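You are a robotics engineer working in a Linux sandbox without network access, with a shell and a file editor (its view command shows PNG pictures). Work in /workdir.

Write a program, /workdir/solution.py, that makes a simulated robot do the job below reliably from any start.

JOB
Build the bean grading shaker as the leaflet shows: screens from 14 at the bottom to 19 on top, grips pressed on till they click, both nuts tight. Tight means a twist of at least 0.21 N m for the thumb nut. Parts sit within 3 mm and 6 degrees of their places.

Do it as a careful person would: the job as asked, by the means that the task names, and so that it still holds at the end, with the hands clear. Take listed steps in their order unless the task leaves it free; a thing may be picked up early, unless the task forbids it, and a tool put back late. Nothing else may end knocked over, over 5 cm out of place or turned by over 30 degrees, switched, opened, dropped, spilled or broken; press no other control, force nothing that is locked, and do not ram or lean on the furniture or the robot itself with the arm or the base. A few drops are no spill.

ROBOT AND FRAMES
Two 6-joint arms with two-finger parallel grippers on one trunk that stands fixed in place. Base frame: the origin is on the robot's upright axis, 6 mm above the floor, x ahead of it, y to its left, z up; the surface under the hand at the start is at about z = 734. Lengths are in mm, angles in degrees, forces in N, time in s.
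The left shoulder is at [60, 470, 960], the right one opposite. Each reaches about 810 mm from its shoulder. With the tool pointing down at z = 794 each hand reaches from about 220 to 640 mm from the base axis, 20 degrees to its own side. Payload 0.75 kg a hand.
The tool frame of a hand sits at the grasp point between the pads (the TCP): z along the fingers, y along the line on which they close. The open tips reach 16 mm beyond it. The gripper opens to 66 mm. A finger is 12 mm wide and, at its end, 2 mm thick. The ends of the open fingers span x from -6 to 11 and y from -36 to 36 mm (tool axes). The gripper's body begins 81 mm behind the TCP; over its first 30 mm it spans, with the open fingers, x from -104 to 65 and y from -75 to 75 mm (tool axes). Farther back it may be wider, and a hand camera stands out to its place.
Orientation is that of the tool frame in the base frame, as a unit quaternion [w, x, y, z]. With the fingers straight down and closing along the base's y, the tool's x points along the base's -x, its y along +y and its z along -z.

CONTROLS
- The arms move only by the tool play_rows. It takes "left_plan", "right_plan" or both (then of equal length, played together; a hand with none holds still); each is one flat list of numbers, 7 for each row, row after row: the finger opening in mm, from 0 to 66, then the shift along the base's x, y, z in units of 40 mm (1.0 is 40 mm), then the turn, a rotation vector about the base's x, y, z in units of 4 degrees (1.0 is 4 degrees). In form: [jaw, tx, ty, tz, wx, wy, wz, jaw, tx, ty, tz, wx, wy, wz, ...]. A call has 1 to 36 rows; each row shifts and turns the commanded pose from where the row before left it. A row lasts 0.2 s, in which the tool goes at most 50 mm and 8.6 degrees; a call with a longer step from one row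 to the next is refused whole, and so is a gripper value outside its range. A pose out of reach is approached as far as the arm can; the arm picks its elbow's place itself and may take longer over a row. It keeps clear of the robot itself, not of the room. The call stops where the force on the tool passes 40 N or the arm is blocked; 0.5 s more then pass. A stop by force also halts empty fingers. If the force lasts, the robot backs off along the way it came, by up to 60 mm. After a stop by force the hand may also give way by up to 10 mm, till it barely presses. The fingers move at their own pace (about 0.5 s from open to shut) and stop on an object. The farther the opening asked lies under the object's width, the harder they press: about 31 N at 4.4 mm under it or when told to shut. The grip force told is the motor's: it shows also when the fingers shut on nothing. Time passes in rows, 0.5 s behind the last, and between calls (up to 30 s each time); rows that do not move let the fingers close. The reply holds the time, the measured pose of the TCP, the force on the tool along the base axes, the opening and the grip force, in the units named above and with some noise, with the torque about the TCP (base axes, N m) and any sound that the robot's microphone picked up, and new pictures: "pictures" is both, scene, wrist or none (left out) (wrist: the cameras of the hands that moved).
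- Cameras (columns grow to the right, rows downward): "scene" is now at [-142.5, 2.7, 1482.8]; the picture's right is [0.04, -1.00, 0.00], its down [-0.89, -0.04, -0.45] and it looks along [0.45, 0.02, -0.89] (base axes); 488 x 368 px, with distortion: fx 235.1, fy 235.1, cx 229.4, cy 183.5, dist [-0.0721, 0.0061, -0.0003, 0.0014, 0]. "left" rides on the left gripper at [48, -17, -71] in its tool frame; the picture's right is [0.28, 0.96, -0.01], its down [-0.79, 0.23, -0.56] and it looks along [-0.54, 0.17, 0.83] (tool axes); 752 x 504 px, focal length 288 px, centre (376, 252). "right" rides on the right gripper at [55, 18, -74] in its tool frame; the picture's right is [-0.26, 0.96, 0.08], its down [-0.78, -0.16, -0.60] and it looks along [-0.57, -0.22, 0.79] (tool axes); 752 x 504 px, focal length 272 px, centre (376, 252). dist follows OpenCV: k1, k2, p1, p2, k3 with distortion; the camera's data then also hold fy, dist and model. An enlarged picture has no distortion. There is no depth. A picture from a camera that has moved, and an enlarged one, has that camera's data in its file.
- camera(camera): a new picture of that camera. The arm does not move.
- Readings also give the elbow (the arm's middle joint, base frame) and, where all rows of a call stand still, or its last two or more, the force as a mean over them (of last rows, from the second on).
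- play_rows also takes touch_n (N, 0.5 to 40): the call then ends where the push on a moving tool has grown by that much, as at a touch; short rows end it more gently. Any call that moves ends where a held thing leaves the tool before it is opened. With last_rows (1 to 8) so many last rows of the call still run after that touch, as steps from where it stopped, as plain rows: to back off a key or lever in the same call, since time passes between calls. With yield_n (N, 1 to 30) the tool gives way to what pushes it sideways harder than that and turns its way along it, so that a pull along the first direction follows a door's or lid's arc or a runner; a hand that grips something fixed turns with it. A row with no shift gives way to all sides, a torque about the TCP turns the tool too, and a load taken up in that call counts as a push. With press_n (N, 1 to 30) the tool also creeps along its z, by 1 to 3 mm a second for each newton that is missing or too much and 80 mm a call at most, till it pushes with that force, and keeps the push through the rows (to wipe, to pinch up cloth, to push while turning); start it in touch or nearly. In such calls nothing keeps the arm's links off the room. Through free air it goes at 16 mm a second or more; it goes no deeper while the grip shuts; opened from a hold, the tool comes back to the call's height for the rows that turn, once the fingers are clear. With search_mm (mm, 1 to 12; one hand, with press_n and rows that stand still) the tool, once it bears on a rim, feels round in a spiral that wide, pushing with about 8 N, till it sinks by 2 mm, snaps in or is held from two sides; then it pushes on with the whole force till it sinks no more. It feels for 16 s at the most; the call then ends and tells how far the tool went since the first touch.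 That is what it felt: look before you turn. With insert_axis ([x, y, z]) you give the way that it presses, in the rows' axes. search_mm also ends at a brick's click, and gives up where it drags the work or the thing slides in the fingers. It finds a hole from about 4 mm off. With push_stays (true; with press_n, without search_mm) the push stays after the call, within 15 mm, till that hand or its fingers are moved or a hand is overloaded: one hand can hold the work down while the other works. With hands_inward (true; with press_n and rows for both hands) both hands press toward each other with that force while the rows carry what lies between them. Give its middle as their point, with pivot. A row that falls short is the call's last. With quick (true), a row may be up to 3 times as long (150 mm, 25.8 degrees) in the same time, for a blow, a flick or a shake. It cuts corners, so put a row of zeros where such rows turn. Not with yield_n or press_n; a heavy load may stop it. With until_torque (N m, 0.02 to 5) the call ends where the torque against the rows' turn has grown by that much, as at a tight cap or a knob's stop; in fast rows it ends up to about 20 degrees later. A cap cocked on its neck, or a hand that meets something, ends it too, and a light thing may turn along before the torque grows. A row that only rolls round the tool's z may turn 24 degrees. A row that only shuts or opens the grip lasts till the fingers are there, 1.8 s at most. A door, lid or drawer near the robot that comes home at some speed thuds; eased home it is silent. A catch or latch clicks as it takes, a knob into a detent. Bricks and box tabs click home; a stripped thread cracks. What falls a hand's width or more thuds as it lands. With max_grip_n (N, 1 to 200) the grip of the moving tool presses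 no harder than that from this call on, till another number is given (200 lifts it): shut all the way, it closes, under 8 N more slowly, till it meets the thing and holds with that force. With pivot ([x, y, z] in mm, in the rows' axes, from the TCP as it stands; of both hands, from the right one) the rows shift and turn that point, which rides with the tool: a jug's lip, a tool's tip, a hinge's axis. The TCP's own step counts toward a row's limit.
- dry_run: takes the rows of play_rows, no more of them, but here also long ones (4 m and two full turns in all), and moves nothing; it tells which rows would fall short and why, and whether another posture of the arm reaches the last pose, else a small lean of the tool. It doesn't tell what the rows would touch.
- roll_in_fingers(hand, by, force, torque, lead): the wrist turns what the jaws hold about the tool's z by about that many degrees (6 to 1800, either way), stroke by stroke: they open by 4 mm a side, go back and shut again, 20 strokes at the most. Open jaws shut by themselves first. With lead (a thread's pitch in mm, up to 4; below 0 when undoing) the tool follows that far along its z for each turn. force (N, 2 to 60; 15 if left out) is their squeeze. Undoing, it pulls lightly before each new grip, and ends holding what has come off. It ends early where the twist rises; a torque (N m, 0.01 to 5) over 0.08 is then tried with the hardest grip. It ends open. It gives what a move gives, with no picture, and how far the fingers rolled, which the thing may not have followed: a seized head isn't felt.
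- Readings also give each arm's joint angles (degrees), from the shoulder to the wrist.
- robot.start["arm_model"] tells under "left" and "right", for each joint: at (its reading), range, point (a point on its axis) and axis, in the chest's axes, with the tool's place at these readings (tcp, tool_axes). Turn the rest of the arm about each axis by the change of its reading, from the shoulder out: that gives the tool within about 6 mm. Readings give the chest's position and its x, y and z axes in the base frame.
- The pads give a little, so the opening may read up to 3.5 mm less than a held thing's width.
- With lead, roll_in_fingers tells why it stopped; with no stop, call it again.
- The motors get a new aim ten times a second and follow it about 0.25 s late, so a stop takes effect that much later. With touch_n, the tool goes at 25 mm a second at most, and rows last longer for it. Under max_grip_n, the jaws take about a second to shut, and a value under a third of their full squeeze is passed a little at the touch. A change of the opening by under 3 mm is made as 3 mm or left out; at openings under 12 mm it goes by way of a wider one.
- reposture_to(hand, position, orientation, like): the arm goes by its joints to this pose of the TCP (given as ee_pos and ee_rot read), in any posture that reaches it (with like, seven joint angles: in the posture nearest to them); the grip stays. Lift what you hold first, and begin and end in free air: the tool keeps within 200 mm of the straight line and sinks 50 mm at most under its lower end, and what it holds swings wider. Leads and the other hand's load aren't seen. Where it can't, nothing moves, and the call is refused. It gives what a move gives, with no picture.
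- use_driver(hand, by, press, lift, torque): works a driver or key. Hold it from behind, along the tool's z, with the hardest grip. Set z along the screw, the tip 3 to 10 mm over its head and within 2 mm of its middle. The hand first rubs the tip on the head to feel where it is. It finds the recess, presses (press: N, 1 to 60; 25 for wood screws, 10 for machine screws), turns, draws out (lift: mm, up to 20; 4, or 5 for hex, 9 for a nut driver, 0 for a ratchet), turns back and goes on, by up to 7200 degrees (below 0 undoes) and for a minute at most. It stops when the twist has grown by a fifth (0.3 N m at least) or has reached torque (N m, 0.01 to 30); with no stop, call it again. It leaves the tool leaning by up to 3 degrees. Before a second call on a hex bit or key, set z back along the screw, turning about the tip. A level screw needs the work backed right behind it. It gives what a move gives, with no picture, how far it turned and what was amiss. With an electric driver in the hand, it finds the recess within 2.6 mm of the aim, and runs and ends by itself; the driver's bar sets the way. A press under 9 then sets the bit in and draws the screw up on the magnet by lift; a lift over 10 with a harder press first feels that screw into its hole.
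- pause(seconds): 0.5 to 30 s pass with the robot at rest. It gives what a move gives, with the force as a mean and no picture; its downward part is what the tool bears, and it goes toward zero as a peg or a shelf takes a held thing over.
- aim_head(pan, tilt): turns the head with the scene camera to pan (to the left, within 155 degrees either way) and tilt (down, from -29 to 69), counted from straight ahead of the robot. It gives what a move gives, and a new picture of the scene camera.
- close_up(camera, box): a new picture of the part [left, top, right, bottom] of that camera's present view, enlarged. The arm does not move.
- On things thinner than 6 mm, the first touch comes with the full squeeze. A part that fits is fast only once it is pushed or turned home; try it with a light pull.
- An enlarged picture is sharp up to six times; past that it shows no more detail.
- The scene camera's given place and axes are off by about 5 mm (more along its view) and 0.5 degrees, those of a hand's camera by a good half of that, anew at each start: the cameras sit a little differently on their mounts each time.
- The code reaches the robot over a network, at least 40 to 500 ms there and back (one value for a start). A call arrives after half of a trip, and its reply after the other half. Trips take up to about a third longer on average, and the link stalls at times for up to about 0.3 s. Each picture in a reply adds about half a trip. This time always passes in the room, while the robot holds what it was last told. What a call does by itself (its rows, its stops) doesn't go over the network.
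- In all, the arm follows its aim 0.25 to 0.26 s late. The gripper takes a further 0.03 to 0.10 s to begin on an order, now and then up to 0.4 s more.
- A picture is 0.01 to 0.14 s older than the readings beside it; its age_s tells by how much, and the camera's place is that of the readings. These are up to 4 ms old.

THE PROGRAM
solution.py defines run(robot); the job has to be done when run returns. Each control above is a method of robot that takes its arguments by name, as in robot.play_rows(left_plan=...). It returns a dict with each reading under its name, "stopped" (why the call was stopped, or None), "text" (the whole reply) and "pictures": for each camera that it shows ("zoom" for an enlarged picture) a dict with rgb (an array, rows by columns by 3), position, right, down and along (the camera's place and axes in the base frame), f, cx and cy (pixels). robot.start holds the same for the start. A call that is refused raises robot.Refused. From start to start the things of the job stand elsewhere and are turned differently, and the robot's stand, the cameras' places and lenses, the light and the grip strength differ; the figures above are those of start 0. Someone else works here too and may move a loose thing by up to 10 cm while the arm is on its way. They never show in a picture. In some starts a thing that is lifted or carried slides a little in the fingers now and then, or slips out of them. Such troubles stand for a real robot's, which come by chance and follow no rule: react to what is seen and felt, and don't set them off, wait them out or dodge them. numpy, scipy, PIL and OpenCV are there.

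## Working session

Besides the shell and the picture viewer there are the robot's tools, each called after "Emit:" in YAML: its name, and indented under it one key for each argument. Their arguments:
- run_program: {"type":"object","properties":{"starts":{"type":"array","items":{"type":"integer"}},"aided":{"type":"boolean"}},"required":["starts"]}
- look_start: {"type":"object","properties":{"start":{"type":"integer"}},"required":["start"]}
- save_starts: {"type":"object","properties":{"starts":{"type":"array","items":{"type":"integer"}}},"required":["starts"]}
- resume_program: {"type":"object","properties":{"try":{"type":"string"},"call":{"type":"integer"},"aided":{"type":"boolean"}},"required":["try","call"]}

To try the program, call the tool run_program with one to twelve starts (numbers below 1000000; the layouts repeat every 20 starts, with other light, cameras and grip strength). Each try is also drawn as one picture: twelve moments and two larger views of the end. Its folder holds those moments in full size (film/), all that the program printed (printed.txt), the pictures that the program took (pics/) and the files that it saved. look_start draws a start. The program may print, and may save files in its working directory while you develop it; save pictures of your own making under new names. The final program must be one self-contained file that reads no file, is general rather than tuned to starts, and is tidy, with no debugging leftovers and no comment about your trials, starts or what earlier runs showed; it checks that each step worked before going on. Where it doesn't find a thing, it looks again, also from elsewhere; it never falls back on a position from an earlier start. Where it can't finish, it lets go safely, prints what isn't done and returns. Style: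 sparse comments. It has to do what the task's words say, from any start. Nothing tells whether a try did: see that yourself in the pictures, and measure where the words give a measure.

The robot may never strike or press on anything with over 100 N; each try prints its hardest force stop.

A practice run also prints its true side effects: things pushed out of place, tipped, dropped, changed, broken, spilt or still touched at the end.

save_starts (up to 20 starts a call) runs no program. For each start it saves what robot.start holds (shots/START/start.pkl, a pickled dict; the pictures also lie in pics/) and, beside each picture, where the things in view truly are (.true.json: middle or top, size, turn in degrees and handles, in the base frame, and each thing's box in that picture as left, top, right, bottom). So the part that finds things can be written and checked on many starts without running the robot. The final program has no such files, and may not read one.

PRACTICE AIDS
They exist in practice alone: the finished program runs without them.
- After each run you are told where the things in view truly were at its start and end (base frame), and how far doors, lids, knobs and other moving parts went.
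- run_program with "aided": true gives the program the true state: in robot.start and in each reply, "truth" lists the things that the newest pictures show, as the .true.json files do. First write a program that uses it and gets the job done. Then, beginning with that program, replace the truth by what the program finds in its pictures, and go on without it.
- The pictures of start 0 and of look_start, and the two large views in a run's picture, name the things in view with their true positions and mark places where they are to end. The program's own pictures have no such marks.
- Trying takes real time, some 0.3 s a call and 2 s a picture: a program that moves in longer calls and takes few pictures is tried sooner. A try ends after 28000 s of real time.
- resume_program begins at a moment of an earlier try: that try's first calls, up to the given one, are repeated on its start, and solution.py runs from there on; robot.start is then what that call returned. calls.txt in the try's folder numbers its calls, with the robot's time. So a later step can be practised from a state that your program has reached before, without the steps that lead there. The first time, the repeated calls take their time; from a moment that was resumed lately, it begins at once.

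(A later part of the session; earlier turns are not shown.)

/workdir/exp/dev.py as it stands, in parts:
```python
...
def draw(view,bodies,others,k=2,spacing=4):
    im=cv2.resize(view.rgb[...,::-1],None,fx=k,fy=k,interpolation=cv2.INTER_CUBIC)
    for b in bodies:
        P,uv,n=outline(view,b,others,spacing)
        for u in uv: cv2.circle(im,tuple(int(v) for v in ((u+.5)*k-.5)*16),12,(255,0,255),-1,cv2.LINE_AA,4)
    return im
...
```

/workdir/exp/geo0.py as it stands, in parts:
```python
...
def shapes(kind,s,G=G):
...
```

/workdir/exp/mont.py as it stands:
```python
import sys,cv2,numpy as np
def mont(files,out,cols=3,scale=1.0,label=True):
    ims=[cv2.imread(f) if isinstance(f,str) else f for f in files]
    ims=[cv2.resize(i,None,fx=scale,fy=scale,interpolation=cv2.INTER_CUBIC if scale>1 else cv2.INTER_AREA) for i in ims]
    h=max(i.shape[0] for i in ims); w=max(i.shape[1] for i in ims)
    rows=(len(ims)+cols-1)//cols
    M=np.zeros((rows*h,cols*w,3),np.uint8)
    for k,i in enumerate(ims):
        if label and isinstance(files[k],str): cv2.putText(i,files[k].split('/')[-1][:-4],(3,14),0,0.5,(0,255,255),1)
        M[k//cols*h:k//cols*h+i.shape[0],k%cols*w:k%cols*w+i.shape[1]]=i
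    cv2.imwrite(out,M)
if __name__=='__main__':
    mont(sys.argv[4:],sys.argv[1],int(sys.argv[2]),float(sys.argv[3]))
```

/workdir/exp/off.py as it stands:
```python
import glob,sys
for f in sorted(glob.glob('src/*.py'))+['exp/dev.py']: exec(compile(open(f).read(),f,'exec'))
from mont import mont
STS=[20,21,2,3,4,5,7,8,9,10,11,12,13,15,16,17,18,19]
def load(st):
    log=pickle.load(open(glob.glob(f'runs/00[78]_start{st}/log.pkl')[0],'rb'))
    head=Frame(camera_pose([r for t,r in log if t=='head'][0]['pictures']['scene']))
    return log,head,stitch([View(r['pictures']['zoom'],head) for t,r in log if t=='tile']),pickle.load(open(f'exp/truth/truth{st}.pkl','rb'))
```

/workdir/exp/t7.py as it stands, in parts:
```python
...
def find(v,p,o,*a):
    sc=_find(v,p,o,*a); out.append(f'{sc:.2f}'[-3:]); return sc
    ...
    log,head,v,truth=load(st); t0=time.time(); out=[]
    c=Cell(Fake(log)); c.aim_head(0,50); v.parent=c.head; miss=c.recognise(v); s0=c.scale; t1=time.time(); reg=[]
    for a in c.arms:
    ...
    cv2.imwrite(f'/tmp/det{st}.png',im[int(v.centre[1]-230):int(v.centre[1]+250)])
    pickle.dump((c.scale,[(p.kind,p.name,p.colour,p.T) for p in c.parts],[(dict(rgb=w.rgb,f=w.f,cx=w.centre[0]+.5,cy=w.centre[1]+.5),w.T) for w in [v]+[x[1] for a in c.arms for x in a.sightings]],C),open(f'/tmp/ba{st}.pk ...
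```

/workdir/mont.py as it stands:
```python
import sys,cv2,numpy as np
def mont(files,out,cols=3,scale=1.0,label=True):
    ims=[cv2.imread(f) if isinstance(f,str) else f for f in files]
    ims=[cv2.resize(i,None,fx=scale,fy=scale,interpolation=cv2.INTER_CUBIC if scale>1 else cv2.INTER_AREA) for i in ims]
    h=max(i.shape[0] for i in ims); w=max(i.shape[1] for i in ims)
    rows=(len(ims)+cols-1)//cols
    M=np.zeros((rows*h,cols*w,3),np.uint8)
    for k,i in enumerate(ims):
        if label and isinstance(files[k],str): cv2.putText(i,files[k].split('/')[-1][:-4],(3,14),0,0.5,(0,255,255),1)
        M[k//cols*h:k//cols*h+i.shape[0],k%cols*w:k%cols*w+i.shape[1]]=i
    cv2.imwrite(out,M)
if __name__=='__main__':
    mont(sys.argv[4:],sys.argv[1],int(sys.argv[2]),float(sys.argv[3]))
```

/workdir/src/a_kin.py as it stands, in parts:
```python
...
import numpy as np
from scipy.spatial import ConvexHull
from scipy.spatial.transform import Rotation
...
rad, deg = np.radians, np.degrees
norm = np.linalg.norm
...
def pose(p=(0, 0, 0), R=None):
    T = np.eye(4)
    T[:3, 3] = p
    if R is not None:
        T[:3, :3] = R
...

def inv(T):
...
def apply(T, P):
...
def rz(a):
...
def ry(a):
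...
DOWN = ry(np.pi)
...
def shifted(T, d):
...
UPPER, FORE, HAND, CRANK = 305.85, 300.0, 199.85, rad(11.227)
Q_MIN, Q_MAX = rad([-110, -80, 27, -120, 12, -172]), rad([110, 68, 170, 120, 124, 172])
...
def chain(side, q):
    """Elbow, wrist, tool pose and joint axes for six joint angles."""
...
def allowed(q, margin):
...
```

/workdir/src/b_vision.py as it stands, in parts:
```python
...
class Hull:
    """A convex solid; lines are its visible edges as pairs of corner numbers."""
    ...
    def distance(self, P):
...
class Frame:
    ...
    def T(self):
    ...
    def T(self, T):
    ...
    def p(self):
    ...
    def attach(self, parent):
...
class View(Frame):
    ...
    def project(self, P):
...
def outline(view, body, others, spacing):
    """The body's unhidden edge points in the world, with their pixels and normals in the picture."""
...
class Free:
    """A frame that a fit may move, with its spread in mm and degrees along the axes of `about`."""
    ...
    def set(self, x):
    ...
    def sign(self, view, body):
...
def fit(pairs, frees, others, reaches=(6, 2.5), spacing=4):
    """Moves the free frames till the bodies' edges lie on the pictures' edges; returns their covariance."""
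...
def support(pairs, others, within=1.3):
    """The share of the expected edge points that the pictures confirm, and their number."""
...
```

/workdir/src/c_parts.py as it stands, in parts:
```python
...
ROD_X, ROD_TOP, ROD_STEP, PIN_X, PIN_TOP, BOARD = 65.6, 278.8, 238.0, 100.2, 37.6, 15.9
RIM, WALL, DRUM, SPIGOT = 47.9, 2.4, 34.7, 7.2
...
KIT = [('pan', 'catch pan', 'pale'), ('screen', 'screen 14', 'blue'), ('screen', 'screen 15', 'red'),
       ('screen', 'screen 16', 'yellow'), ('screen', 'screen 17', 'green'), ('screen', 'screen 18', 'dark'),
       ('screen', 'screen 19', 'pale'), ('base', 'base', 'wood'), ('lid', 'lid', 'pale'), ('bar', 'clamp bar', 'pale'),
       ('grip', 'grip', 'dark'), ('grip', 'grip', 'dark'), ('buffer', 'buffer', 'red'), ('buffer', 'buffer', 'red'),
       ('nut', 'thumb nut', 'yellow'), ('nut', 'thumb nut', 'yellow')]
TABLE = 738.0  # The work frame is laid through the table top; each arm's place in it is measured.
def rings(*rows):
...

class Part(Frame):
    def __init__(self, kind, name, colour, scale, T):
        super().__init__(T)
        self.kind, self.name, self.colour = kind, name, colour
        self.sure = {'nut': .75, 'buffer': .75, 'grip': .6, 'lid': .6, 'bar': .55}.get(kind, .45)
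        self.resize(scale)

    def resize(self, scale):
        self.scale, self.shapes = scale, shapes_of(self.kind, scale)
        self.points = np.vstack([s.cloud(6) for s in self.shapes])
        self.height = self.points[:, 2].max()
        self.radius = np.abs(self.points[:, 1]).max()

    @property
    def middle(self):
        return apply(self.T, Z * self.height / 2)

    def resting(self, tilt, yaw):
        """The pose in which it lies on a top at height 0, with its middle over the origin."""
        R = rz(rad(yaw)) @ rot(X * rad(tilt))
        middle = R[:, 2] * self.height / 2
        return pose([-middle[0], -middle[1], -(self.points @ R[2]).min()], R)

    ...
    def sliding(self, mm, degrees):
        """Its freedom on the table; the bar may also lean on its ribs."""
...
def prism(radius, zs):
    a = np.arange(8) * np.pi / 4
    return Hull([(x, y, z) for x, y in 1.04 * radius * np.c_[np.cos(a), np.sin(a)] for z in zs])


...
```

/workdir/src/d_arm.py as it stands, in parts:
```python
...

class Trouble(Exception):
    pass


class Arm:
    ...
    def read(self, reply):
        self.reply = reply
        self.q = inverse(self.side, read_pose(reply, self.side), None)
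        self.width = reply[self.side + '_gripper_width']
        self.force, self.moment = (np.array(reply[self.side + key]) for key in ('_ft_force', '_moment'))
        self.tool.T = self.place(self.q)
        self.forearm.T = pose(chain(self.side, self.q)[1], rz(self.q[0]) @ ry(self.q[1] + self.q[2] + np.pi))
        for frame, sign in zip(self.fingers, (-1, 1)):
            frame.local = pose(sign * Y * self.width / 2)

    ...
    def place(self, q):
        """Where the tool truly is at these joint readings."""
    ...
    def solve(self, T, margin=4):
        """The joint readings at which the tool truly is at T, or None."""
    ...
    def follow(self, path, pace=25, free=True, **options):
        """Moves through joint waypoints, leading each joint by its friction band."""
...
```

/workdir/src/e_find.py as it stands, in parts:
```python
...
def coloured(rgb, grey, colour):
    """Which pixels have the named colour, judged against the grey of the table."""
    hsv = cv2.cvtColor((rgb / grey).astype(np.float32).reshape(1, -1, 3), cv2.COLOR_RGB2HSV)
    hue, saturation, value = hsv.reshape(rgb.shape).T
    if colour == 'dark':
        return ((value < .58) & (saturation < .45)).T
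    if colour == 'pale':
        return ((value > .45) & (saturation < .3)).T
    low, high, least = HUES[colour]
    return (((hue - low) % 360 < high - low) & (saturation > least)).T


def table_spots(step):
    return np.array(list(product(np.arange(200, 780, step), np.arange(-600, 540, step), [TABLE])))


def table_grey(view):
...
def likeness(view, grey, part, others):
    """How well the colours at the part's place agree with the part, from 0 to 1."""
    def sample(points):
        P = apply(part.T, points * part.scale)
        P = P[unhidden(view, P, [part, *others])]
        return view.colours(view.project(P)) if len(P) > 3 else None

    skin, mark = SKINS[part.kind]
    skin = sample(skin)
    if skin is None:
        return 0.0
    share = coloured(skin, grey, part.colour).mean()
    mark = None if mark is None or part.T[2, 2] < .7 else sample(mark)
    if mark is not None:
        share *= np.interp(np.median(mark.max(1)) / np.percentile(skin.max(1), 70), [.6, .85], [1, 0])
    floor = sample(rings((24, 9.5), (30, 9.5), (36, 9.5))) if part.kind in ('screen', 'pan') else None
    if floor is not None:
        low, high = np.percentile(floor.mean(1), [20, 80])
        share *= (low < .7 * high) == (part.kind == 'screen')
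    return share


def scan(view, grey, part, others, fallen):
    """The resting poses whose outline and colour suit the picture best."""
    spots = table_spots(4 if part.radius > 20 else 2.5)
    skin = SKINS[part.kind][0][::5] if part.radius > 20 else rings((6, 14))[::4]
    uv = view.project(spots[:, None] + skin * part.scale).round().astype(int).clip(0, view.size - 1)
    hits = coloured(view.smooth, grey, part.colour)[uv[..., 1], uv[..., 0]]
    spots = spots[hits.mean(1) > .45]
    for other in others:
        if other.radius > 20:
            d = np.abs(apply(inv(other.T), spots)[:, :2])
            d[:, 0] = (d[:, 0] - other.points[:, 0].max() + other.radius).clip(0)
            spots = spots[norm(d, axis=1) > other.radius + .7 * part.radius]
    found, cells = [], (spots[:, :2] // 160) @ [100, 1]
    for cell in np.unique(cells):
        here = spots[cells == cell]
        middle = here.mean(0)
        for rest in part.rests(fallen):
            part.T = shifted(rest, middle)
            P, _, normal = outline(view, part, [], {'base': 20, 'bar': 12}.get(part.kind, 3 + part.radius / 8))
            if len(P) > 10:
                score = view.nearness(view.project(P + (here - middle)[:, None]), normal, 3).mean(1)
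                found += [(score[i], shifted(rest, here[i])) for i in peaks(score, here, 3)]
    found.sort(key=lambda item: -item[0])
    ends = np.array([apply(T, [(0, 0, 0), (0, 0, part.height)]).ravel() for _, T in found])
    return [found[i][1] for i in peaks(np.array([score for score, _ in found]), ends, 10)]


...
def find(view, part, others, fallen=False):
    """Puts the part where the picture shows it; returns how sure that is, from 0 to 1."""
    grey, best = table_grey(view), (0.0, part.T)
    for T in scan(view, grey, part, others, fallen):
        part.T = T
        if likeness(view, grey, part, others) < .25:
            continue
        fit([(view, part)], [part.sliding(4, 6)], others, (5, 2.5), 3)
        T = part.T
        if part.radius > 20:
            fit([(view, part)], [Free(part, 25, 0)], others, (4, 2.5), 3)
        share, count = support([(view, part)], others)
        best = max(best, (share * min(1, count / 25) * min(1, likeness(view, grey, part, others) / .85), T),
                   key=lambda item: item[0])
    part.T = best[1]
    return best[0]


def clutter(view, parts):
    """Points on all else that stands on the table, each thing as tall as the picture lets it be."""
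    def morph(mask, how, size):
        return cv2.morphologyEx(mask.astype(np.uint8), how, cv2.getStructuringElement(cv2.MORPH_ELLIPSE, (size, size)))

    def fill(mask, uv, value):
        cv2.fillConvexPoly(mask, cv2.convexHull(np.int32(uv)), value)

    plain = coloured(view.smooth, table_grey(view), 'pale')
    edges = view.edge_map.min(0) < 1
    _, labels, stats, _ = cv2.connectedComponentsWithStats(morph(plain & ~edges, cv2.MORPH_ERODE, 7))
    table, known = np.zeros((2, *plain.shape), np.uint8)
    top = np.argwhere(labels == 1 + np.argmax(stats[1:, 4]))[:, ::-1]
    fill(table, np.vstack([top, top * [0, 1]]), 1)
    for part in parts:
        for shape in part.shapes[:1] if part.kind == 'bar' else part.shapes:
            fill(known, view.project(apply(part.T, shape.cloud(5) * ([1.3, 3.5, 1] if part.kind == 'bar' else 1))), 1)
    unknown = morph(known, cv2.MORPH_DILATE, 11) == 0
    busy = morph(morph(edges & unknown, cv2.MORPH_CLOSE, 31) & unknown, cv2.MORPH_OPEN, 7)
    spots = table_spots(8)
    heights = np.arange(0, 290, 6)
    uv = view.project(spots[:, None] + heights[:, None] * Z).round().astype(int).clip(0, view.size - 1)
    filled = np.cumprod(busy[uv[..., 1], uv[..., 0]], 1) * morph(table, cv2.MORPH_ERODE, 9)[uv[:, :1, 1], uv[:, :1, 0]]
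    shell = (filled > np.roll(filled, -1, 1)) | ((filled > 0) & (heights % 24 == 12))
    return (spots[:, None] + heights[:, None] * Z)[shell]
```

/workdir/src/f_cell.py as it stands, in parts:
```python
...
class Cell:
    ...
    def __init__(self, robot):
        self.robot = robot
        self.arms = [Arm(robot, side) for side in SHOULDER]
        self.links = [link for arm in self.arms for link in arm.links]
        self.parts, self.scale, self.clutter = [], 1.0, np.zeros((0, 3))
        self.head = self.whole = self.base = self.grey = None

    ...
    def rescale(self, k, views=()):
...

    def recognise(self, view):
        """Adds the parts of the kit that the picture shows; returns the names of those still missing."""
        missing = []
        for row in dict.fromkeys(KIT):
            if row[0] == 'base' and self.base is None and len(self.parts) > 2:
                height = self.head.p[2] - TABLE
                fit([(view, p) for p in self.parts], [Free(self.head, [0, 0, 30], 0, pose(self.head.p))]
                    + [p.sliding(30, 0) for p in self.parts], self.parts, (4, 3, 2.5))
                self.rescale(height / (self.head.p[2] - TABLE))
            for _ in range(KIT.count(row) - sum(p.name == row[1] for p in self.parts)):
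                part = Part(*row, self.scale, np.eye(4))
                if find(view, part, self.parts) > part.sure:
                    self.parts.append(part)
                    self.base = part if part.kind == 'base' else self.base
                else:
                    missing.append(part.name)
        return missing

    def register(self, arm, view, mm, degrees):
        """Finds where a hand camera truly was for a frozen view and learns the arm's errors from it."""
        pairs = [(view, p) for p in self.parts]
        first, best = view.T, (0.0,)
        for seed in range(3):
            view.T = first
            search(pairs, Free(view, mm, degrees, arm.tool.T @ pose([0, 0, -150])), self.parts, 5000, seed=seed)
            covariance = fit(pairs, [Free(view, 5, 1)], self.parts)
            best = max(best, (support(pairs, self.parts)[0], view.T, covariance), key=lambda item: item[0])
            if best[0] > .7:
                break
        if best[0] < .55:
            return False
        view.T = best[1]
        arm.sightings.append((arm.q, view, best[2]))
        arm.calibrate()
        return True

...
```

```bash
cd /workdir && python3 - <<'EOF'
import re
s=open('src/e_find.py').read()
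old=s[s.index("    for other in others:\n        if other.radius > 20:"):s.index("    found, cells = [], ")]
s=s.replace(old,"""    for other in others:
        spots = spots[other.footing(spots) > .7 * part.radius]
""")
s=s.replace("""            fit([(view, part)], [Free(part, 25, 0)], others, (4, 2.5), 3)""","""            fit([(view, part)], [Free(part, 8, 0)], others, (4, 2.5), 3)""")
s=s.replace("""def table_spots(step):
    return np.array(list(product(np.arange(200, 780, step), np.arange(-600, 540, step), [TABLE])))""","""def table_spots(step, far=780):
    return np.array(list(product(np.arange(200, far, step), np.arange(-600, 540, step), [TABLE])))""")
s=s.replace("""    spots = table_spots(8)
    heights""","""    spots = table_spots(8, 880)
    heights""")
s=s.replace("""    shell = (filled > np.roll(filled, -1, 1)) | ((filled > 0) & (heights % 24 == 12))
    return (spots[:, None] + heights[:, None] * Z)[shell]""","""    shell = (filled > np.roll(filled, -1, 1)) | ((filled > 0) & (heights % 24 == 12))
    return (spots[:, None] + heights[:, None] * Z)[shell & (filled[:, 3:4] > 0)]""")
s=s.replace("cv2.MORPH_CLOSE, 31) & unknown, cv2.MORPH_OPEN, 7)","cv2.MORPH_CLOSE, 27) & unknown, cv2.MORPH_OPEN, 15)")
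open('src/e_find.py','w').write(s)
s=open('src/c_parts.py').read()
s=s.replace("""{'nut': .75, 'buffer': .75, 'grip': .6, 'lid': .6, 'bar': .55}.get(kind, .45)""","""{'nut': .75, 'buffer': .75, 'base': .45, 'bar': .55}.get(kind, .6)""")
s=s.replace("""    def resting(self, tilt, yaw):""","""    def footing(self, spots):
        \"\"\"How far spots on the table lie outside the part's outline.\"\"\"
        d = (spots - self.middle) * [1, 1, 0]
        half = self.points[:, 0].max() - self.radius
        return norm(d - np.outer(np.clip(d @ self.T[:3, 0], -half, half), self.T[:3, 0]), axis=1) - self.radius

    def resting(self, tilt, yaw):""")
open('src/c_parts.py','w').write(s)
s=open('src/f_cell.py').read()
old=s[s.index("    def recognise(self, view):"):s.index("    def register(")]
s=s.replace(old,'''    def gauge(self, view):
        """Takes a first size of the kit from the coloured screens."""
        def score(scale):
            return sum(find(view, Part(*row, scale, np.eye(4)), []) for row in KIT[1:5])

        self.scale = max(np.arange(.94, 1.07, .02), key=score)
        self.recognise(view, KIT[:7])
        height = self.head.p[2] - TABLE
        frees = [Free(self.head, [0, 0, 10], 0, pose(self.head.p))] + [p.sliding(10, 0) for p in self.parts]
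        fit([(view, p) for p in self.parts], frees, self.parts, (4, 3, 2.5))
        self.rescale(height / (self.head.p[2] - TABLE))

    def recognise(self, view, rows=KIT):
        """Adds the parts of the kit that the picture shows."""
        for row in rows:
            if sum(p.name == row[1] for p in self.parts) < KIT.count(row):
                part = Part(*row, self.scale, np.eye(4))
                if find(view, part, self.parts) > part.sure:
                    self.parts.append(part)
                    self.base = part if part.kind == 'base' else self.base

''')
open('src/f_cell.py','w').write(s)
s=open('exp/t7.py').read()
s=s.replace("miss=c.recognise(v);","c.gauge(v); out[:]=out[28:]; c.recognise(v); c.recognise(v); miss=16-len(c.parts);")
open('exp/t7.py','w').write(s)
EOF
export OPENBLAS_NUM_THREADS=1
(python3 exp/t7.py 20 21 2 3 4 5 7 8 9 > /tmp/a.txt 2>&1 &  python3 exp/t7.py 10 11 12 13 15 16 17 18 19 > /tmp/b.txt 2>&1; wait); cat /tmp/a.txt /tmp/b.txt
```

```text
20 0 .96 .86 .86 .88 .72 .76 .96 .89 .99 .99 .85 .81 .00 .00 .00 .98 | .92 .93 .92 .92 .88 .88 .92 .86 s 1.035->1.029 true/est 1.0024 res 0.6 [9. 8.] 17 3 1s
21 0 .96 .89 .89 .83 .71 .76 .96 .89 .00 .99 .86 .66 .98 .98 .00 .98 | .87 .91 .89 .82 .89 .91 .93 .89 s 0.962->0.964 true/est 1.0020 res 0.7 [11.  7.] 17 3 1s
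2 0 .93 .85 .90 .72 .69 .76 .94 .90 .00 .99 .88 .83 .00 .98 .00 .98 | .82 .90 .88 .84 .91 .92 .93 .91 s 1.025->1.023 true/est 0.9980 res 0.7 [12. 21.] 17 3 1s
3 1 .90 .86 .90 .81 .69 .79 .52 .51 .94 .99 .95 .86 .82 .00 .98 .00 .98 .51 | .90 .94 .92 .92 .93 .91 .93 .88 s 1.035->1.022 true/est 0.9984 res 0.6 [15.  8.] 17 3 1s
4 0 .85 .85 .86 .85 .58 .77 .96 .59 .91 .00 .00 .94 .82 .00 .00 .00 .00 .85 | .93 .94 .95 .91 .91 .90 .90 .88 s 1.035->1.034 true/est 0.9938 res 0.7 [15. 17.] 18 3 1s
5 0 .97 .87 .85 .79 .77 .74 .97 .90 .00 .00 .91 .79 .00 .00 .00 .00 | .93 .95 .94 .94 .94 .95 .95 .93 s 0.948->0.959 true/est 1.0017 res 0.7 [14.  9.] 16 3 1s
7 0 .90 .84 .81 .74 .75 .76 .95 .89 .99 .98 .91 .90 .00 .96 .96 .96 | .91 .92 .92 .90 .93 .92 .92 .88 s 1.019->1.026 true/est 0.9980 res 0.7 [ 7. 12.] 17 3 1s
8 0 .95 .85 .84 .91 .73 .79 .95 .91 .00 .00 .89 .83 .00 .00 .00 .00 | .88 .95 .93 .90 .86 .92 .95 .87 s 0.981->0.979 true/est 0.9931 res 0.5 [13. 12.] 16 3 1s
9 0 .94 .86 .87 .95 .88 .79 .94 .90 .00 .97 .90 .82 .00 .98 .00 .98 | .86 .90 .89 .88 .90 .91 .92 .90 s 0.998->0.995 true/est 0.9977 res 0.8 [14.  7.] 18 3 1s
10 0 .90 .84 .78 .68 .79 .73 .95 .90 .00 .99 .89 .81 .00 .00 .00 .98 | .92 .94 .93 .92 .92 .93 .92 .90 s 0.972->0.972 true/est 0.9922 res 1.0 [18.  8.] 16 3 1s
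11 0 .93 .88 .92 .77 .85 .80 .97 .92 .99 .00 .84 .84 .00 .98 .00 .96 | .92 .94 .92 .95 .89 .92 .95 .90 s 0.959->0.973 true/est 0.9940 res 0.7 [19. 32.] 17 3 1s
12 0 .89 .81 .85 .96 .70 .76 .96 .80 .00 .00 .81 .76 .00 .98 .00 .00 | .92 .94 .90 .87 .92 .89 .92 .87 s 0.986->0.985 true/est 0.9958 res 0.7 [12.  4.] 18 3 1s
13 0 .94 .80 .92 .96 .62 .78 .96 .92 .99 .79 .93 .73 .00 .00 .00 .00 | .91 .94 .92 .92 .89 .87 .90 .86 s 1.030->1.020 true/est 0.9942 res 0.6 [11.  8.] 17 3 1s
15 0 .96 .84 .84 .71 .79 .80 .96 .91 .00 .00 .80 .75 .00 .00 .00 .00 | .93 .94 .94 .90 .91 .93 .92 .85 s 0.989->0.979 true/est 1.0026 res 0.8 [9. 5.] 16 3 1s
16 0 .93 .88 .86 .92 .73 .80 .96 .90 .00 .00 .95 .62 .00 .97 .00 .00 | .94 .94 .92 .91 .93 .94 .94 .91 s 1.022->1.019 true/est 0.9988 res 0.5 [7. 7.] 16 3 1s
17 0 .94 .89 .85 .76 .88 .82 .96 .89 .00 .98 .00 .95 .00 .00 .00 .96 | .87 .93 .90 .86 .90 .88 .92 .89 s 0.987->0.978 true/est 1.0059 res 0.7 [12. 24.] 17 3 1s
18 0 .97 .87 .88 .88 .68 .77 .96 .91 .00 .97 .97 .72 .00 .00 .00 .96 | .85 .91 .92 .90 .90 .92 .95 .92 s 0.993->0.995 true/est 0.9995 res 0.7 [7. 2.] 15 3 1s
19 0 .98 .89 .85 .87 .81 .73 .96 .74 .00 .99 .87 .83 .00 .00 .00 .96 | .94 .93 .92 .82 .93 .93 .96 .87 s 0.970->0.964 true/est 1.0004 res 0.6 [10.  2.] 16 3 1s
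```

```bash
cd /workdir && cat > exp/t9.py <<'EOF'
exec(open('exp/off.py').read())
for st,name,s in [(3,'screen 19',1.035),(4,'screen 17',1.035),(13,'screen 17',1.03),(16,'grip',1.022),(21,'grip',.962)]:
    log,head,v,truth=load(st)
    row=[r for r in KIT if r[1]==name][0]; part=Part(*row,s,np.eye(4)); grey=table_grey(v); others=[]
    print(st,name)
    ims=[]
    for T in scan(v,grey,part,others,False):
        part.T=T; l0=likeness(v,grey,part,others)
        fit([(v, part)], [part.sliding(4, 6)], others, (5, 2.5), 3); p=part.p
        if part.radius>20: fit([(v, part)], [Free(part, 8, 0)], others, (4, 2.5), 3)
        print('  ',T[:2,3],p[:2],part.p,f'{l0:.2f} {likeness(v,grey,part,others):.2f}',np.round(support([(v,part)],others),2))
        u=v.project(part.middle).astype(int)*2; im=draw(v,[part],[],2,4); im=np.pad(im,((130,130),(130,130),(0,0)))
        ims.append(im[u[1]:u[1]+260,u[0]:u[0]+260])
    cv2.imwrite(f'/tmp/c{st}.png',np.hstack((ims+[0*ims[0]]*6)[:6]))
EOF
python3 exp/t9.py; python3 mont.py /tmp/m.png 1 1 /tmp/c3.png /tmp/c4.png /tmp/c13.png /tmp/c16.png /tmp/c21.png
```

```text
3 screen 19
   [ 512. -184.] [ 510.43 -182.46] [ 510.75 -182.56  737.62] 0.00 1.00 [  0.94 298.  ]
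   [ 364. -180.] [ 363.98 -181.52] [ 363.69 -181.41  738.44] 0.00 0.00 [  0.89 329.  ]
   [436.  12.] [434.09  13.32] [438.15  13.42 732.77] 0.00 0.00 [  0.79 318.  ]
   [580. 176.] [580.41 175.74] [582.34 176.14 735.88] 0.90 0.85 [  0.6 283. ]
   [ 488. -176.] [ 486.13 -176.  ] [ 489.19 -177.76  734.47] 0.92 0.96 [  0.48 303.  ]
   [488. 308.] [488.84 307.43] [490.62 308.01 735.81] 0.89 0.87 [  0.56 293.  ]
   [348. 220.] [348.28 220.3 ] [352.54 221.57 731.17] 0.00 0.00 [  0.43 326.  ]
   [552.  48.] [550.57  47.78] [555.29  47.99 732.87] 0.83 0.77 [  0.66 294.  ]
   [ 348. -176.] [ 346.6  -175.53] [ 351.26 -178.36  728.05] 0.92 1.00 [  0.49 328.  ]
   [ 384. -356.] [ 383.08 -354.7 ] [ 388.14 -357.86  731.47] 0.71 0.71 [  0.53 304.  ]
4 screen 17
   [ 576. -208.] [ 576.57 -207.17] [ 573.5  -206.6   741.19] 0.77 0.73 [  0.68 285.  ]
   [ 584. -196.] [ 584.56 -197.36] [ 586.51 -198.12  736.17] 0.44 0.51 [  0.37 282.  ]
   [ 576. -176.] [ 575.02 -175.97] [ 571.68 -175.21  740.62] 0.31 0.30 [  0.38 286.  ]
13 screen 17
   [ 632. -128.] [ 631.91 -127.29] [ 629.63 -127.04  740.19] 0.72 0.74 [  0.7 280. ]
   [ 640. -120.] [ 637.7  -119.87] [ 639.97 -120.47  734.88] 0.51 0.60 [  0.43 279.  ]
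   [ 624. -140.] [ 624.03 -140.35] [ 624.98 -141.71  736.25] 0.43 0.43 [  0.38 278.  ]
16 grip
   [340.3  398.63] [339.62 397.23] [339.62 397.23 750.66] 0.70 0.62 [ 0.83 69.  ]
   [ 266.37 -362.2 ] [ 268.66 -365.46] [ 268.66 -365.46  750.66] 0.87 0.88 [ 0.95 82.  ]
   [529.39 362.5 ] [529.54 364.14] [529.54 364.14 750.66] 0.29 0.28 [ 0.66 59.  ]
   [367.25 357.75] [366.3  357.12] [366.3  357.12 750.66] 0.74 0.68 [ 0.67 69.  ]
   [485.3  401.13] [486.69 401.11] [486.69 401.11 750.66] 0.29 0.25 [ 0.81 62.  ]
   [496.19 388.56] [495.59 389.06] [495.59 389.06 750.66] 0.28 0.30 [ 0.82 62.  ]
   [516.31 391.06] [514.05 391.51] [514.05 391.51 750.66] 0.32 0.26 [ 0.8 61. ]
   [507.5  343.11] [507.75 343.38] [507.75 343.38 750.66] 0.33 0.37 [ 0.83 71.  ]
   [508.81 353.94] [509.18 353.94] [509.18 353.94 750.66] 0.42 0.48 [ 0.68 71.  ]
   [512.2  343.87] [511.35 343.98] [511.35 343.98 750.66] 0.38 0.36 [ 0.69 62.  ]
21 grip
   [ 347.39 -356.02] [ 347.42 -355.41] [ 347.42 -355.41  749.96] 0.92 0.92 [ 0.86 63.  ]
   [411.26 308.74] [411.02 308.4 ] [411.02 308.4  749.96] 0.42 0.44 [ 0.83 71.  ]
   [457.96 280.  ] [458.62 280.88] [458.62 280.88 749.96] 0.59 0.55 [ 0.68 59.  ]
   [421.02 260.11] [421.08 260.5 ] [421.08 260.5  749.96] 0.52 0.52 [ 0.78 69.  ]
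   [414.06 312.18] [414.   311.43] [414.   311.43 749.96] 0.49 0.45 [ 0.79 61.  ]
   [406.02 302.39] [406.11 302.14] [406.11 302.14 749.96] 0.43 0.39 [ 0.85 61.  ]
   [435.94 304.68] [434.56 303.84] [434.56 303.84 749.96] 0.49 0.46 [ 0.79 61.  ]
   [447.39 301.48] [447.41 300.65] [447.41 300.65 749.96] 0.53 0.54 [ 0.77 60.  ]
   [426.56 302.18] [428.43 301.79] [428.43 301.79 749.96] 0.54 0.54 [ 0.77 61.  ]
   [417.5 295. ] [417.98 294.5 ] [417.98 294.5  784.18] 0.50 0.40 [ 0.81 62.  ]
```

View /tmp/m.png

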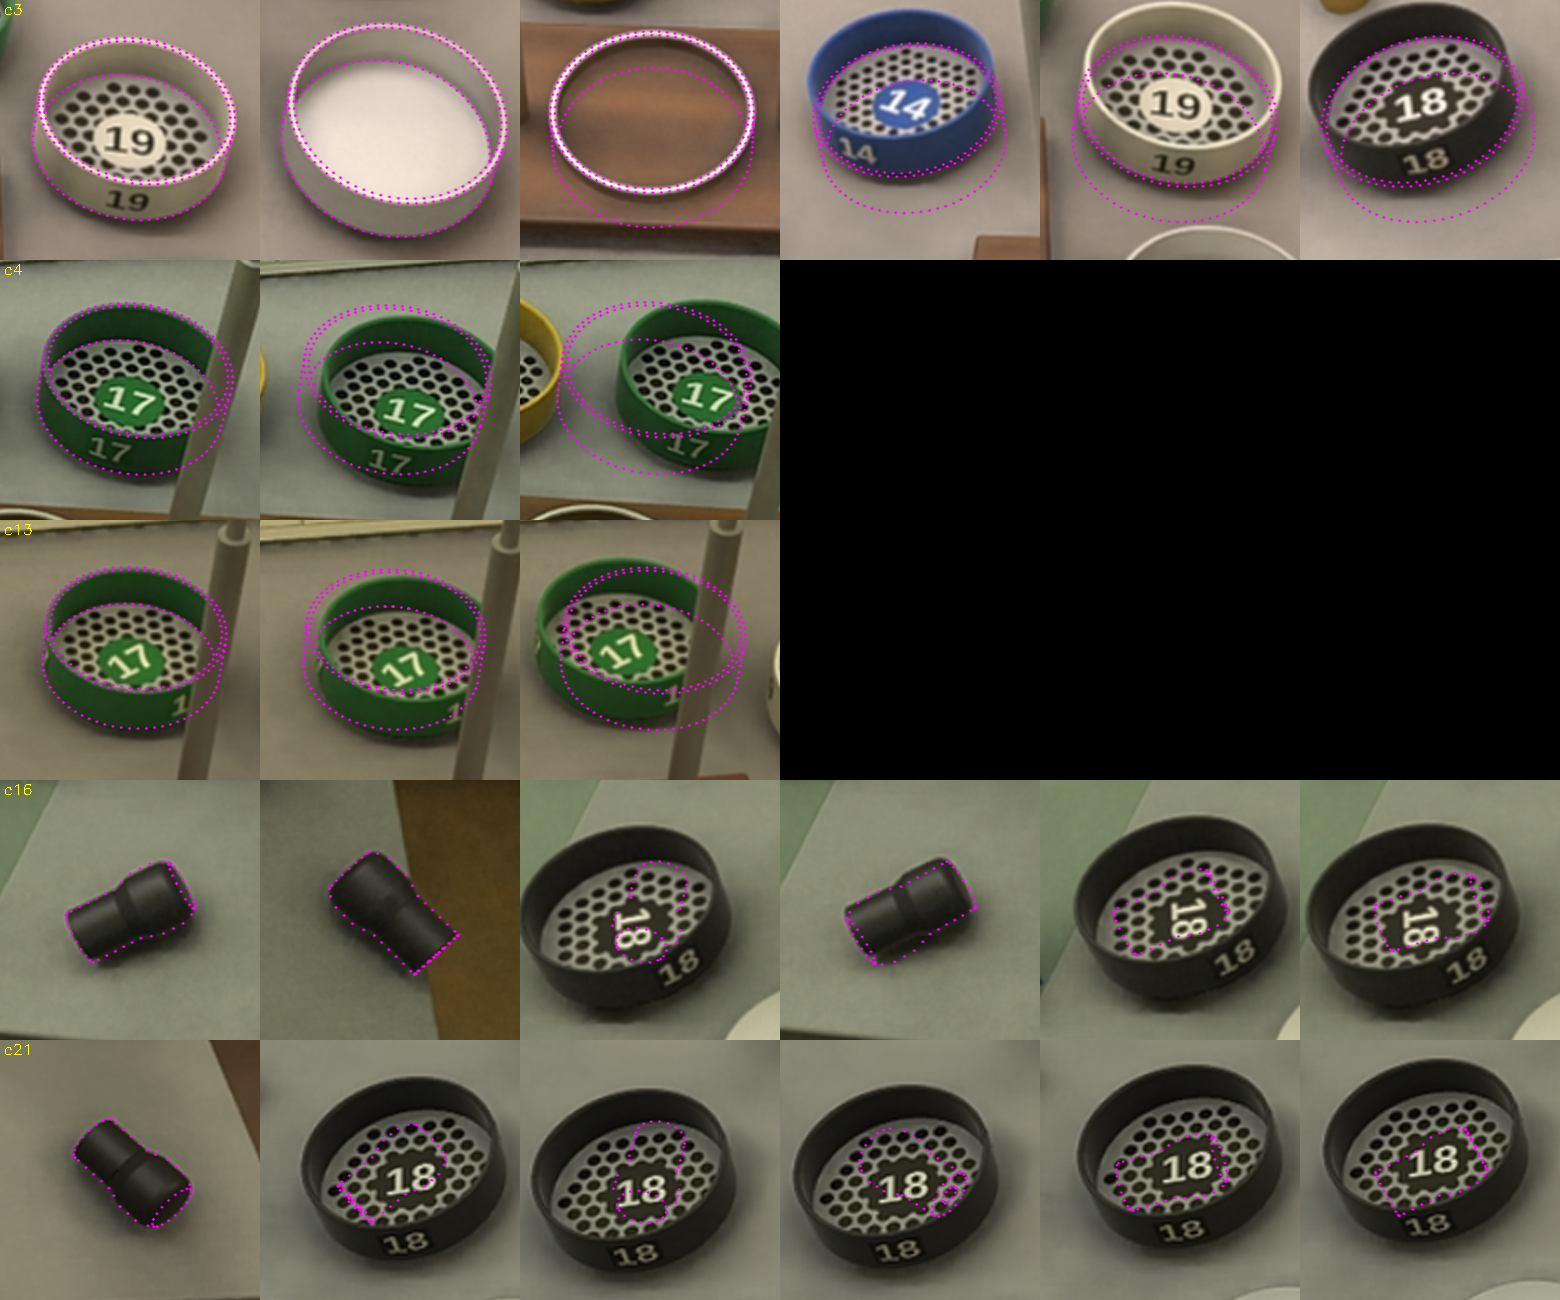

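```bash
cd /workdir && python3 - <<'EOF'
s=open('src/e_find.py').read()
s=s.replace("sample(rings((24, 9.5), (30, 9.5), (36, 9.5))) if","sample(rings(*[(r, 9.5) for r in range(22, 38, 2)])) if")
s=s.replace("np.percentile(floor.mean(1), [20, 80])","np.percentile(floor.mean(1), [12, 80])")
s=s.replace("(value < .58)","(value < .66)")
s=s.replace("others) / .85), T)","others) / .78), T)")
open('src/e_find.py','w').write(s)
s=open('src/c_parts.py').read()
s=s.replace("""        self.radius = np.abs(self.points[:, 1]).max()
""","""        self.radius = np.abs(self.points[:, 1]).max()
        self.width = HOLDS.get(self.kind, (0,))[0] * scale
        self.hull = self.shapes[0] if self.kind == 'bar' else prism(self.radius, (0, self.height))
""")
s=s.replace("""class Part(Frame):""","""# The width between the pads, and how high over a part's foot the fingertips stay.
HOLDS = {'pan': (WALL, 14), 'screen': (WALL, 14), 'lid': (22.2, 13.5), 'bar': (25.1, 2), 'grip': (31, 26),
         'buffer': (20.9, 2.5), 'nut': (26.7, 2.5)}


class Part(Frame):""")
s=s.replace("""    a = np.arange(8) * np.pi / 4
    return Hull([(x, y, z) for x, y in 1.04 * radius""","""    a = np.arange(12) * np.pi / 6
    return Hull([(x, y, z) for x, y in 1.02 * radius""")
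open('src/c_parts.py','w').write(s)
s=open('src/d_arm.py').read()
s=s.replace("""        self.forearm.T = pose(chain(self.side, self.q)[1], rz(self.q[0]) @ ry(self.q[1] + self.q[2] + np.pi))
""","""        self.forearm.T = forearm_pose(self.tool.T, self.q)
""")
s=s.replace("""class Trouble(Exception):""","""def forearm_pose(tool, q):
    return pose(apply(tool, -HAND * Z), rz(q[0]) @ ry(q[1] + q[2] + np.pi))


class Trouble(Exception):""")
open('src/d_arm.py','w').write(s)
EOF
cat > src/g_plan.py <<'EOF'


# ---------------------------------------------------------------- planning

PAD, TIPS = np.array([2.5, 0, 10]), np.array([(-5, 0, 16), (11, 0, 16)])
HOVER, PLAY = 55, 19


class Seat(Frame):
    """Where a part belongs on the base, and how far it slides on before it gets there."""

    def __init__(self, base, name, x, z, depth):
        super().__init__(pose(np.array([x, 0, z]) * base.scale), base, name=name)
        self.depth, self.part = depth * base.scale, None

    def over(self, height, yaw=0.0):
        return self.T @ pose(height * Z, rz(yaw))

    def approach(self, part):
        """Shifts from the seat that lead in: drums come from the front, between the rods."""
        if part.radius < 20:
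            return [(self.depth + 32) * Z, (self.depth + 12) * Z]
        up = max(self.depth + 17, TABLE + 55 - self.p[2]) * Z
        return [up + 8 * Z - 85 * self.T[:3, 1], up - 35 * self.T[:3, 1], up]


def hold(kind, lean, offset=np.zeros(3)):
    R = ry(-rad(lean)) @ DOWN
    lowest = R[2] @ PAD - 9 if kind == 'grip' else (TIPS @ R[2]).min()
    return pose(offset - R @ PAD * [1, 1, 0] + (HOLDS[kind][1] - lowest) * Z, R)


def holds(part):
    """Tool poses in the part's frame, before any turn about its axis, each with its cost."""
    offsets = {'bar': [0 * X, 24 * X, -24 * X]}.get(part.kind, [0 * X])
    if part.kind in ('screen', 'pan'):
        offsets = [side * (RIM - WALL / 2) * part.scale * Y for side in (1, -1)]
    leans = range(-88, 89, 8) if part.T[2, 2] < .7 else range(-56, 57, 8)
    return [((lean / 45) ** 2 + abs(offset[0]) / 40, hold(part.kind, lean, offset))
            for lean in sorted(leans, key=abs) for offset in offsets]


def turns(part):
    return rad([0, 180] if part.kind == 'bar' else np.arange(0, 360, 10))


def awkward(q):
    if q is None:
        return np.inf
    room = np.minimum(q - Q_MIN, Q_MAX - q) / rad([20, 25, 45, 50, 25, 25])
    return (1 - room).clip(0) ** 2 @ [3, 3, 8, 3, 3, 2]


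def clearance(arm, q, jaw, points, load=None, floor=TABLE):
    """The least room round the hand, and round the fingers and their load, up to 40 mm."""
    T = arm.place(q)
    solids = [(T, s, 0) for s in arm.tool.shapes] + [(forearm_pose(T, q), s, 0) for s in arm.forearm.shapes]
    solids += [(shifted(T, sign * jaw / 2 * T[:3, 1]), f.shapes[0], 1) for f, sign in zip(arm.fingers, (-1, 1))]
    solids += [(T @ load[0], load[1], 1)] if load else []
    middles = np.array([apply(A, s.middle) for A, s, _ in solids])
    near = cdist(middles, points) < [[s.reach + 40] for _, s, _ in solids]
    room = [40, 40]
    for (A, s, fine), close in zip(solids, near):
        if close.any():
            room[fine] = min(room[fine], s.distance((points[close] - A[:3, 3]) @ A[:3, :3]).min())
        if floor > TABLE or not fine:
            room[fine] = min(room[fine], (s.corners @ A[2, :3]).min() + A[2, 3] - floor)
    return room


def cheapest(arm, options, jaw, points, load=None, limit=np.inf):
    """Of several lists of tool poses, the cost and the number of the one that is easiest to go through."""
    best = (limit, None)
    first = [awkward(arm.solve(poses[-1])) for poses in options]
    for i in np.argsort(first):
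        if first[i] >= best[0]:
            break
        strain = crowding = 0
        for T in reversed(options[i]):
            q = arm.solve(T)
            strain = max(strain, awkward(q))
            if strain + crowding >= best[0]:
                break
            body, fine = clearance(arm, q, jaw, points, load)
            room = min(body, 2.2 * fine)
            crowding = max(crowding, (max(0, 26 - room) / 9) ** 2 if room > 4 else np.inf)
        if strain + crowding < best[0]:
            best = (strain + crowding, i)
    return best


class Planner(Cell):
    def obstacles(self, arm, *ignored):
        clouds = [apply(p.T, p.points) for p in self.parts if p not in ignored and p is not arm.held]
        clouds += [apply(link.T, s.corners) for link in self.links if link not in arm.links for s in link.shapes]
        return np.vstack(clouds + [self.clutter])

    def way_out(self, part):
        """Shifts that lead to a part where it lies, on the table or on the base."""
        for seat in self.seats:
            if seat.name == part.name and norm((part.p - seat.p)[:2]) < 25 and part.p[2] > seat.p[2] - 6:
                return [d + 20 * Z for d in seat.approach(part)]
        return [HOVER * Z]

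    def picking(self, arm, part, G, limit=np.inf):
        """The cost of the best way to take hold like G, and G turned accordingly."""
        turned = [pose(R=rz(a)) @ G for a in turns(part)]
        if part.T[2, 2] < .7:
            level = np.arctan2(part.T[2, 1], part.T[2, 0])
            turned = [pose(R=rz(level + a)) @ G for a in (0, np.pi)]
        options = [[shifted(part.T @ H, d) for d in [*self.way_out(part), 0]] for H in turned]
        cost, i = cheapest(arm, options, part.width + PLAY, self.obstacles(arm, part), None, limit)
        return (np.inf, None) if i is None else (cost, turned[i])

    def placing(self, arm, part, G, seat, limit=np.inf):
        """The cost of the best way to the seat for a part held like G, and the part's yaw there."""
        beneath = [s.part for s in self.seats if s.part and abs(s.local[0, 3]) < 1]
        points = self.obstacles(arm, part, *beneath)
        points = points[(points[:, 2] > seat.p[2] + 12) | (self.base.footing(points) > 25)]
        bores = apply(seat.T, [-ROD_X * X * self.scale, ROD_X * X * self.scale] if part.kind == 'bar' else [0 * X])
        load = None if part.radius < 20 else (inv(G), part.hull)
        if part.kind != 'bar':
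            points = points[cdist(points[:, :2], bores[:, :2]).min(1) > 8]
        options = [[shifted(seat.over(0, yaw) @ G, d) for d in [*seat.approach(part), 0]] for yaw in turns(part)]
        cost, i = cheapest(arm, options, part.width + 12, points, load, limit)
        return (np.inf, None) if i is None else (cost, turns(part)[i])

    def plan(self, part, seat):
        """The cost, the arm and the hold that bring a part to its seat best."""
        best = (np.inf, None, None)
        for (cost, G), arm in product(holds(part), self.arms):
            pick, H = self.picking(arm, part, G, (best[0] - cost) / .6)
            if H is not None:
                cost += .6 * pick
                cost += self.placing(arm, part, G, seat, best[0] - cost)[0]
                best = min(best, (cost, arm, H), key=lambda item: item[0])
        return best

    def route(self, arm, goal):
        """Joint waypoints that lead round everything on the table."""
        points, load = self.obstacles(arm), arm.held and (arm.held.local, arm.held.hull)
        lever = np.array([520, 480, 380, 170, 220, 130])

        def room(q):
            return min(clearance(arm, q, max(arm.jaw, arm.width), points, load, TABLE + 25))

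        ends = [(q, room(q) - 3) for q in (arm.q, goal)]

        def clear(q):
            return room(q) >= min(22, *[least + .12 * norm((q - end) * lever) for end, least in ends])

        def passable(a, b):
            steps = np.linspace(a, b, int(norm((b - a) * lever) / 22) + 3)[1:-1]
            return all(clear(q) for q in self.rng.permutation(steps))

        if passable(arm.q, goal):
            return [goal]
        for count in (120, 400):
            samples = arm.q + self.rng.uniform(-.3, 1.3, (count, 1)).clip(0, 1) * (goal - arm.q)
            samples += self.rng.normal(size=(count, 6)) * self.rng.uniform(.3, 1.2, (count, 1)) * rad(22)
            nodes = np.array([arm.q, goal] + [q for q in samples if allowed(q, 6) and room(q) > 24
                                              and min(chain(arm.side, q)[1][0], arm.place(q)[0, 3]) > 190])
            length, tested = cdist(nodes * lever, nodes * lever) + 60, set()
            for _ in range(700):
                total, before = dijkstra(length, indices=1, return_predecessors=True)
                if total[0] > 1e5:
                    break
                path = [0]
                while path[-1] != 1:
                    path.append(before[path[-1]])
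                for i, j in zip(path, path[1:]):
                    if (i, j) not in tested and not passable(nodes[i], nodes[j]):
                        length[i, j] = length[j, i] = 1e6
                        break
                    tested.add((i, j))
                else:
                    return list(nodes[path[1:]])
        raise Trouble(f'the {arm.side} arm finds no free way')

    def travel(self, arm, T):
        arm.trim = np.eye(4)
        goal = arm.solve(T, 0)
        if goal is None:
            raise Trouble('a pose is out of reach')
        arm.follow(self.route(arm, goal), 22 if arm.held else 32)
EOF
sed -i 's/^from scipy.spatial import ConvexHull/from scipy.sparse.csgraph import dijkstra\nfrom scipy.spatial import ConvexHull\nfrom scipy.spatial.distance import cdist/' src/a_kin.py
sed -i 's/        self.head = self.whole = self.base = self.grey = None/        self.head = self.whole = self.base = None\n        self.seats, self.rng = [], np.random.default_rng(0)/' src/f_cell.py
cat >> src/g_plan.py <<'EOF'


def seats_on(base):
    """The places of all parts, in the order of the leaflet."""
    rows = [('grip', x, BOARD, PIN_TOP - BOARD) for x in (-PIN_X, PIN_X)]
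    for level, name in enumerate([row[1] for row in KIT[:7]] + ['lid']):
        rows.append((name, 0, BOARD + level * (DRUM - SPIGOT), SPIGOT if level else 9))
    rows.append(('clamp bar', 0, ROD_STEP, ROD_TOP - ROD_STEP))
    rows += [('buffer', x, ROD_STEP + 13, ROD_TOP - ROD_STEP - 13) for x in (-ROD_X, ROD_X)]
    rows += [('thumb nut', x, ROD_TOP - 3, 3) for x in (-ROD_X, ROD_X)]
    return [Seat(base, *row) for row in rows]
EOF
cat > exp/t10.py <<'EOF'
exec(open('exp/off.py').read())
class Fake:
    def __init__(s,log): s.start=log[0][1]; s.log=log
    def reposture_to(s,**k): return s.start
def world(st):
    log=pickle.load(open(glob.glob(f'runs/00[78]_start{st}/log.pkl')[0],'rb'))
    c=Planner(Fake(log)); s,ps,vs,C=pickle.load(open(f'/tmp/ba{st}.pkl','rb'))
    c.scale=s; c.parts=[Part(k,n,col,s,T) for k,n,col,T in ps]; c.clutter=C; c.base=[p for p in c.parts if p.kind=='base'][0]; c.seats=seats_on(c.base)
    for a in c.arms: put(a,pose([330,470*a.sign,1080],rz(rad(-65*a.sign))@DOWN))
    return c
def put(a,T):
    a.q=a.solve(T,-5); a.tool.T=T; a.forearm.T=forearm_pose(T,a.q)
if __name__=='__main__':
  for st in [int(a) for a in sys.argv[1:]] or STS:
    c=world(st); out=[]; t0=time.time(); tr=0
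    for seat in c.seats:
        part=min([p for p in c.parts if p.name==seat.name and p.parent is None],key=lambda p:p.p[1]*np.sign(seat.local[0,3]))
        cost,a,G=c.plan(part,seat)
        if a is None: out.append(f'{part.kind[:3]}:NONE')
        else:
            _,yaw=c.placing(a,part,G,seat); park=a.tool.T; t1=time.time(); n=''
            lean=deg(np.arccos(-G[2,2]))*np.sign(-G[2,0]); qs=a.solve(shifted(seat.over(seat.depth,yaw)@G,0))
            try:
                a.jaw=a.width=part.width+PLAY; T=shifted(part.T@G,HOVER*Z); n+=str(len(c.route(a,a.solve(T)))); put(a,T)
                part.T=T@inv(G); part.attach(a.tool); a.held=part; a.jaw=a.width=part.width
                T=shifted(seat.over(0,yaw)@G,seat.approach(part)[0]); n+=str(len(c.route(a,a.solve(T))))
            except Trouble: n+='X'
            a.held=None; put(a,park); tr+=time.time()-t1
            out.append(f'{part.kind[:2]}:{a.side[0]}{lean:+.0f} {cost:.1f} e{deg(qs[2]):.0f} {n}')
        part.attach(c.base); part.T=seat.T; seat.part=part
    print(st,' | '.join(out),f'{time.time()-t0-tr:.0f}s {tr:.0f}s',len(c.clutter),flush=True)
EOF
export OPENBLAS_NUM_THREADS=1
(python3 exp/t7.py 20 21 2 3 4 5 7 8 9 > /tmp/a.txt 2>&1 &  python3 exp/t7.py 10 11 12 13 15 16 17 18 19 > /tmp/b.txt 2>&1; wait); cat /tmp/a.txt /tmp/b.txt | cut -c1-75; python3 exp/t10.py 20 21
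```

```text
20 0 .96 .86 .87 .89 .76 .75 .95 .89 .99 .99 .90 .89 .00 .00 .00 .98 | .91 
21 0 .96 .89 .89 .89 .76 .76 .96 .89 .00 .99 .86 .66 .98 .98 .00 .98 | .87 
2 0 .93 .85 .90 .79 .75 .76 .94 .90 .00 .99 .88 .83 .00 .98 .00 .98 | .82 .
3 0 .90 .86 .90 .83 .72 .79 .94 .94 .99 .95 .86 .78 .00 .98 .00 .98 | .90 .
4 0 .85 .85 .86 .87 .63 .77 .96 .91 .00 .00 .94 .85 .00 .00 .00 .00 | .93 .
5 0 .97 .87 .85 .86 .79 .74 .97 .90 .00 .00 .91 .81 .00 .00 .00 .00 | .93 .
7 0 .90 .85 .84 .75 .78 .85 .95 .89 .00 .98 .99 .90 .00 .96 .98 .96 | .89 .
8 0 .95 .86 .84 .93 .78 .81 .95 .91 .00 .00 .89 .83 .00 .00 .00 .00 | .87 .
9 0 .94 .86 .87 .95 .88 .79 .94 .90 .00 .97 .90 .82 .00 .98 .00 .98 | .86 .
10 0 .89 .86 .80 .72 .80 .78 .95 .90 .00 .99 .89 .81 .00 .00 .00 .98 | .92 
11 0 .93 .88 .92 .83 .85 .80 .97 .92 .99 .00 .88 .86 .00 .98 .00 .96 | .92 
12 0 .89 .81 .85 .96 .76 .76 .96 .80 .00 .00 .81 .76 .00 .98 .00 .00 | .92 
13 0 .94 .80 .92 .96 .67 .78 .96 .92 .99 .79 .00 .84 .00 .00 .00 .00 | .91 
15 0 .96 .85 .88 .78 .77 .79 .96 .91 .00 .00 .97 .94 .00 .00 .00 .00 | .92 
16 0 .93 .88 .86 .92 .79 .80 .96 .90 .00 .00 .95 .75 .00 .97 .00 .00 | .94 
17 0 .94 .89 .85 .83 .88 .83 .96 .89 .00 .98 .00 .95 .00 .00 .00 .96 | .87 
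18 0 .98 .89 .90 .87 .78 .82 .96 .91 .00 .97 .97 .95 .00 .00 .00 .96 | .85 
19 0 .98 .89 .85 .87 .83 .73 .96 .74 .00 .99 .91 .87 .00 .00 .00 .96 | .94 
20 gri:NONE | gri:NONE | pa:r+0 1.2 e79 12 | sc:l+48 8.5 e57 13 | sc:r-40 1.0 e85 12 | sc:r-32 6.2 e78 23 | sc:r+40 1.6 e96 14 | sc:l+48 5.1 e51 22 | sc:r+0 0.2 e72 13 | li:r+32 1.2 e85 22 | bar:NONE | bu:l+48 3.3 e61 13 | bu:r-16 0.1 e78 12 | nu:l+48 3.6 e61 22 | nu:r+16 0.1 e78 12 6s 4s 14868
21 gr:l+56 1.8 e95 12 | gri:NONE | pa:r-40 2.1 e72 13 | sc:l-40 2.8 e71 14 | sc:r-40 1.8 e71 13 | sc:l-40 2.3 e70 13 | sc:r+32 2.9 e67 13 | sc:l+48 2.0 e73 13 | sc:r-32 1.0 e74 14 | li:l+48 1.2 e72 13 | ba:r-40 3.3 e72 23 | bu:l+32 0.6 e74 12 | bu:r-32 1.3 e82 12 | nu:l+32 0.6 e74 12 | nu:r-32 0.8 e79 12 5s 3s 10737
```

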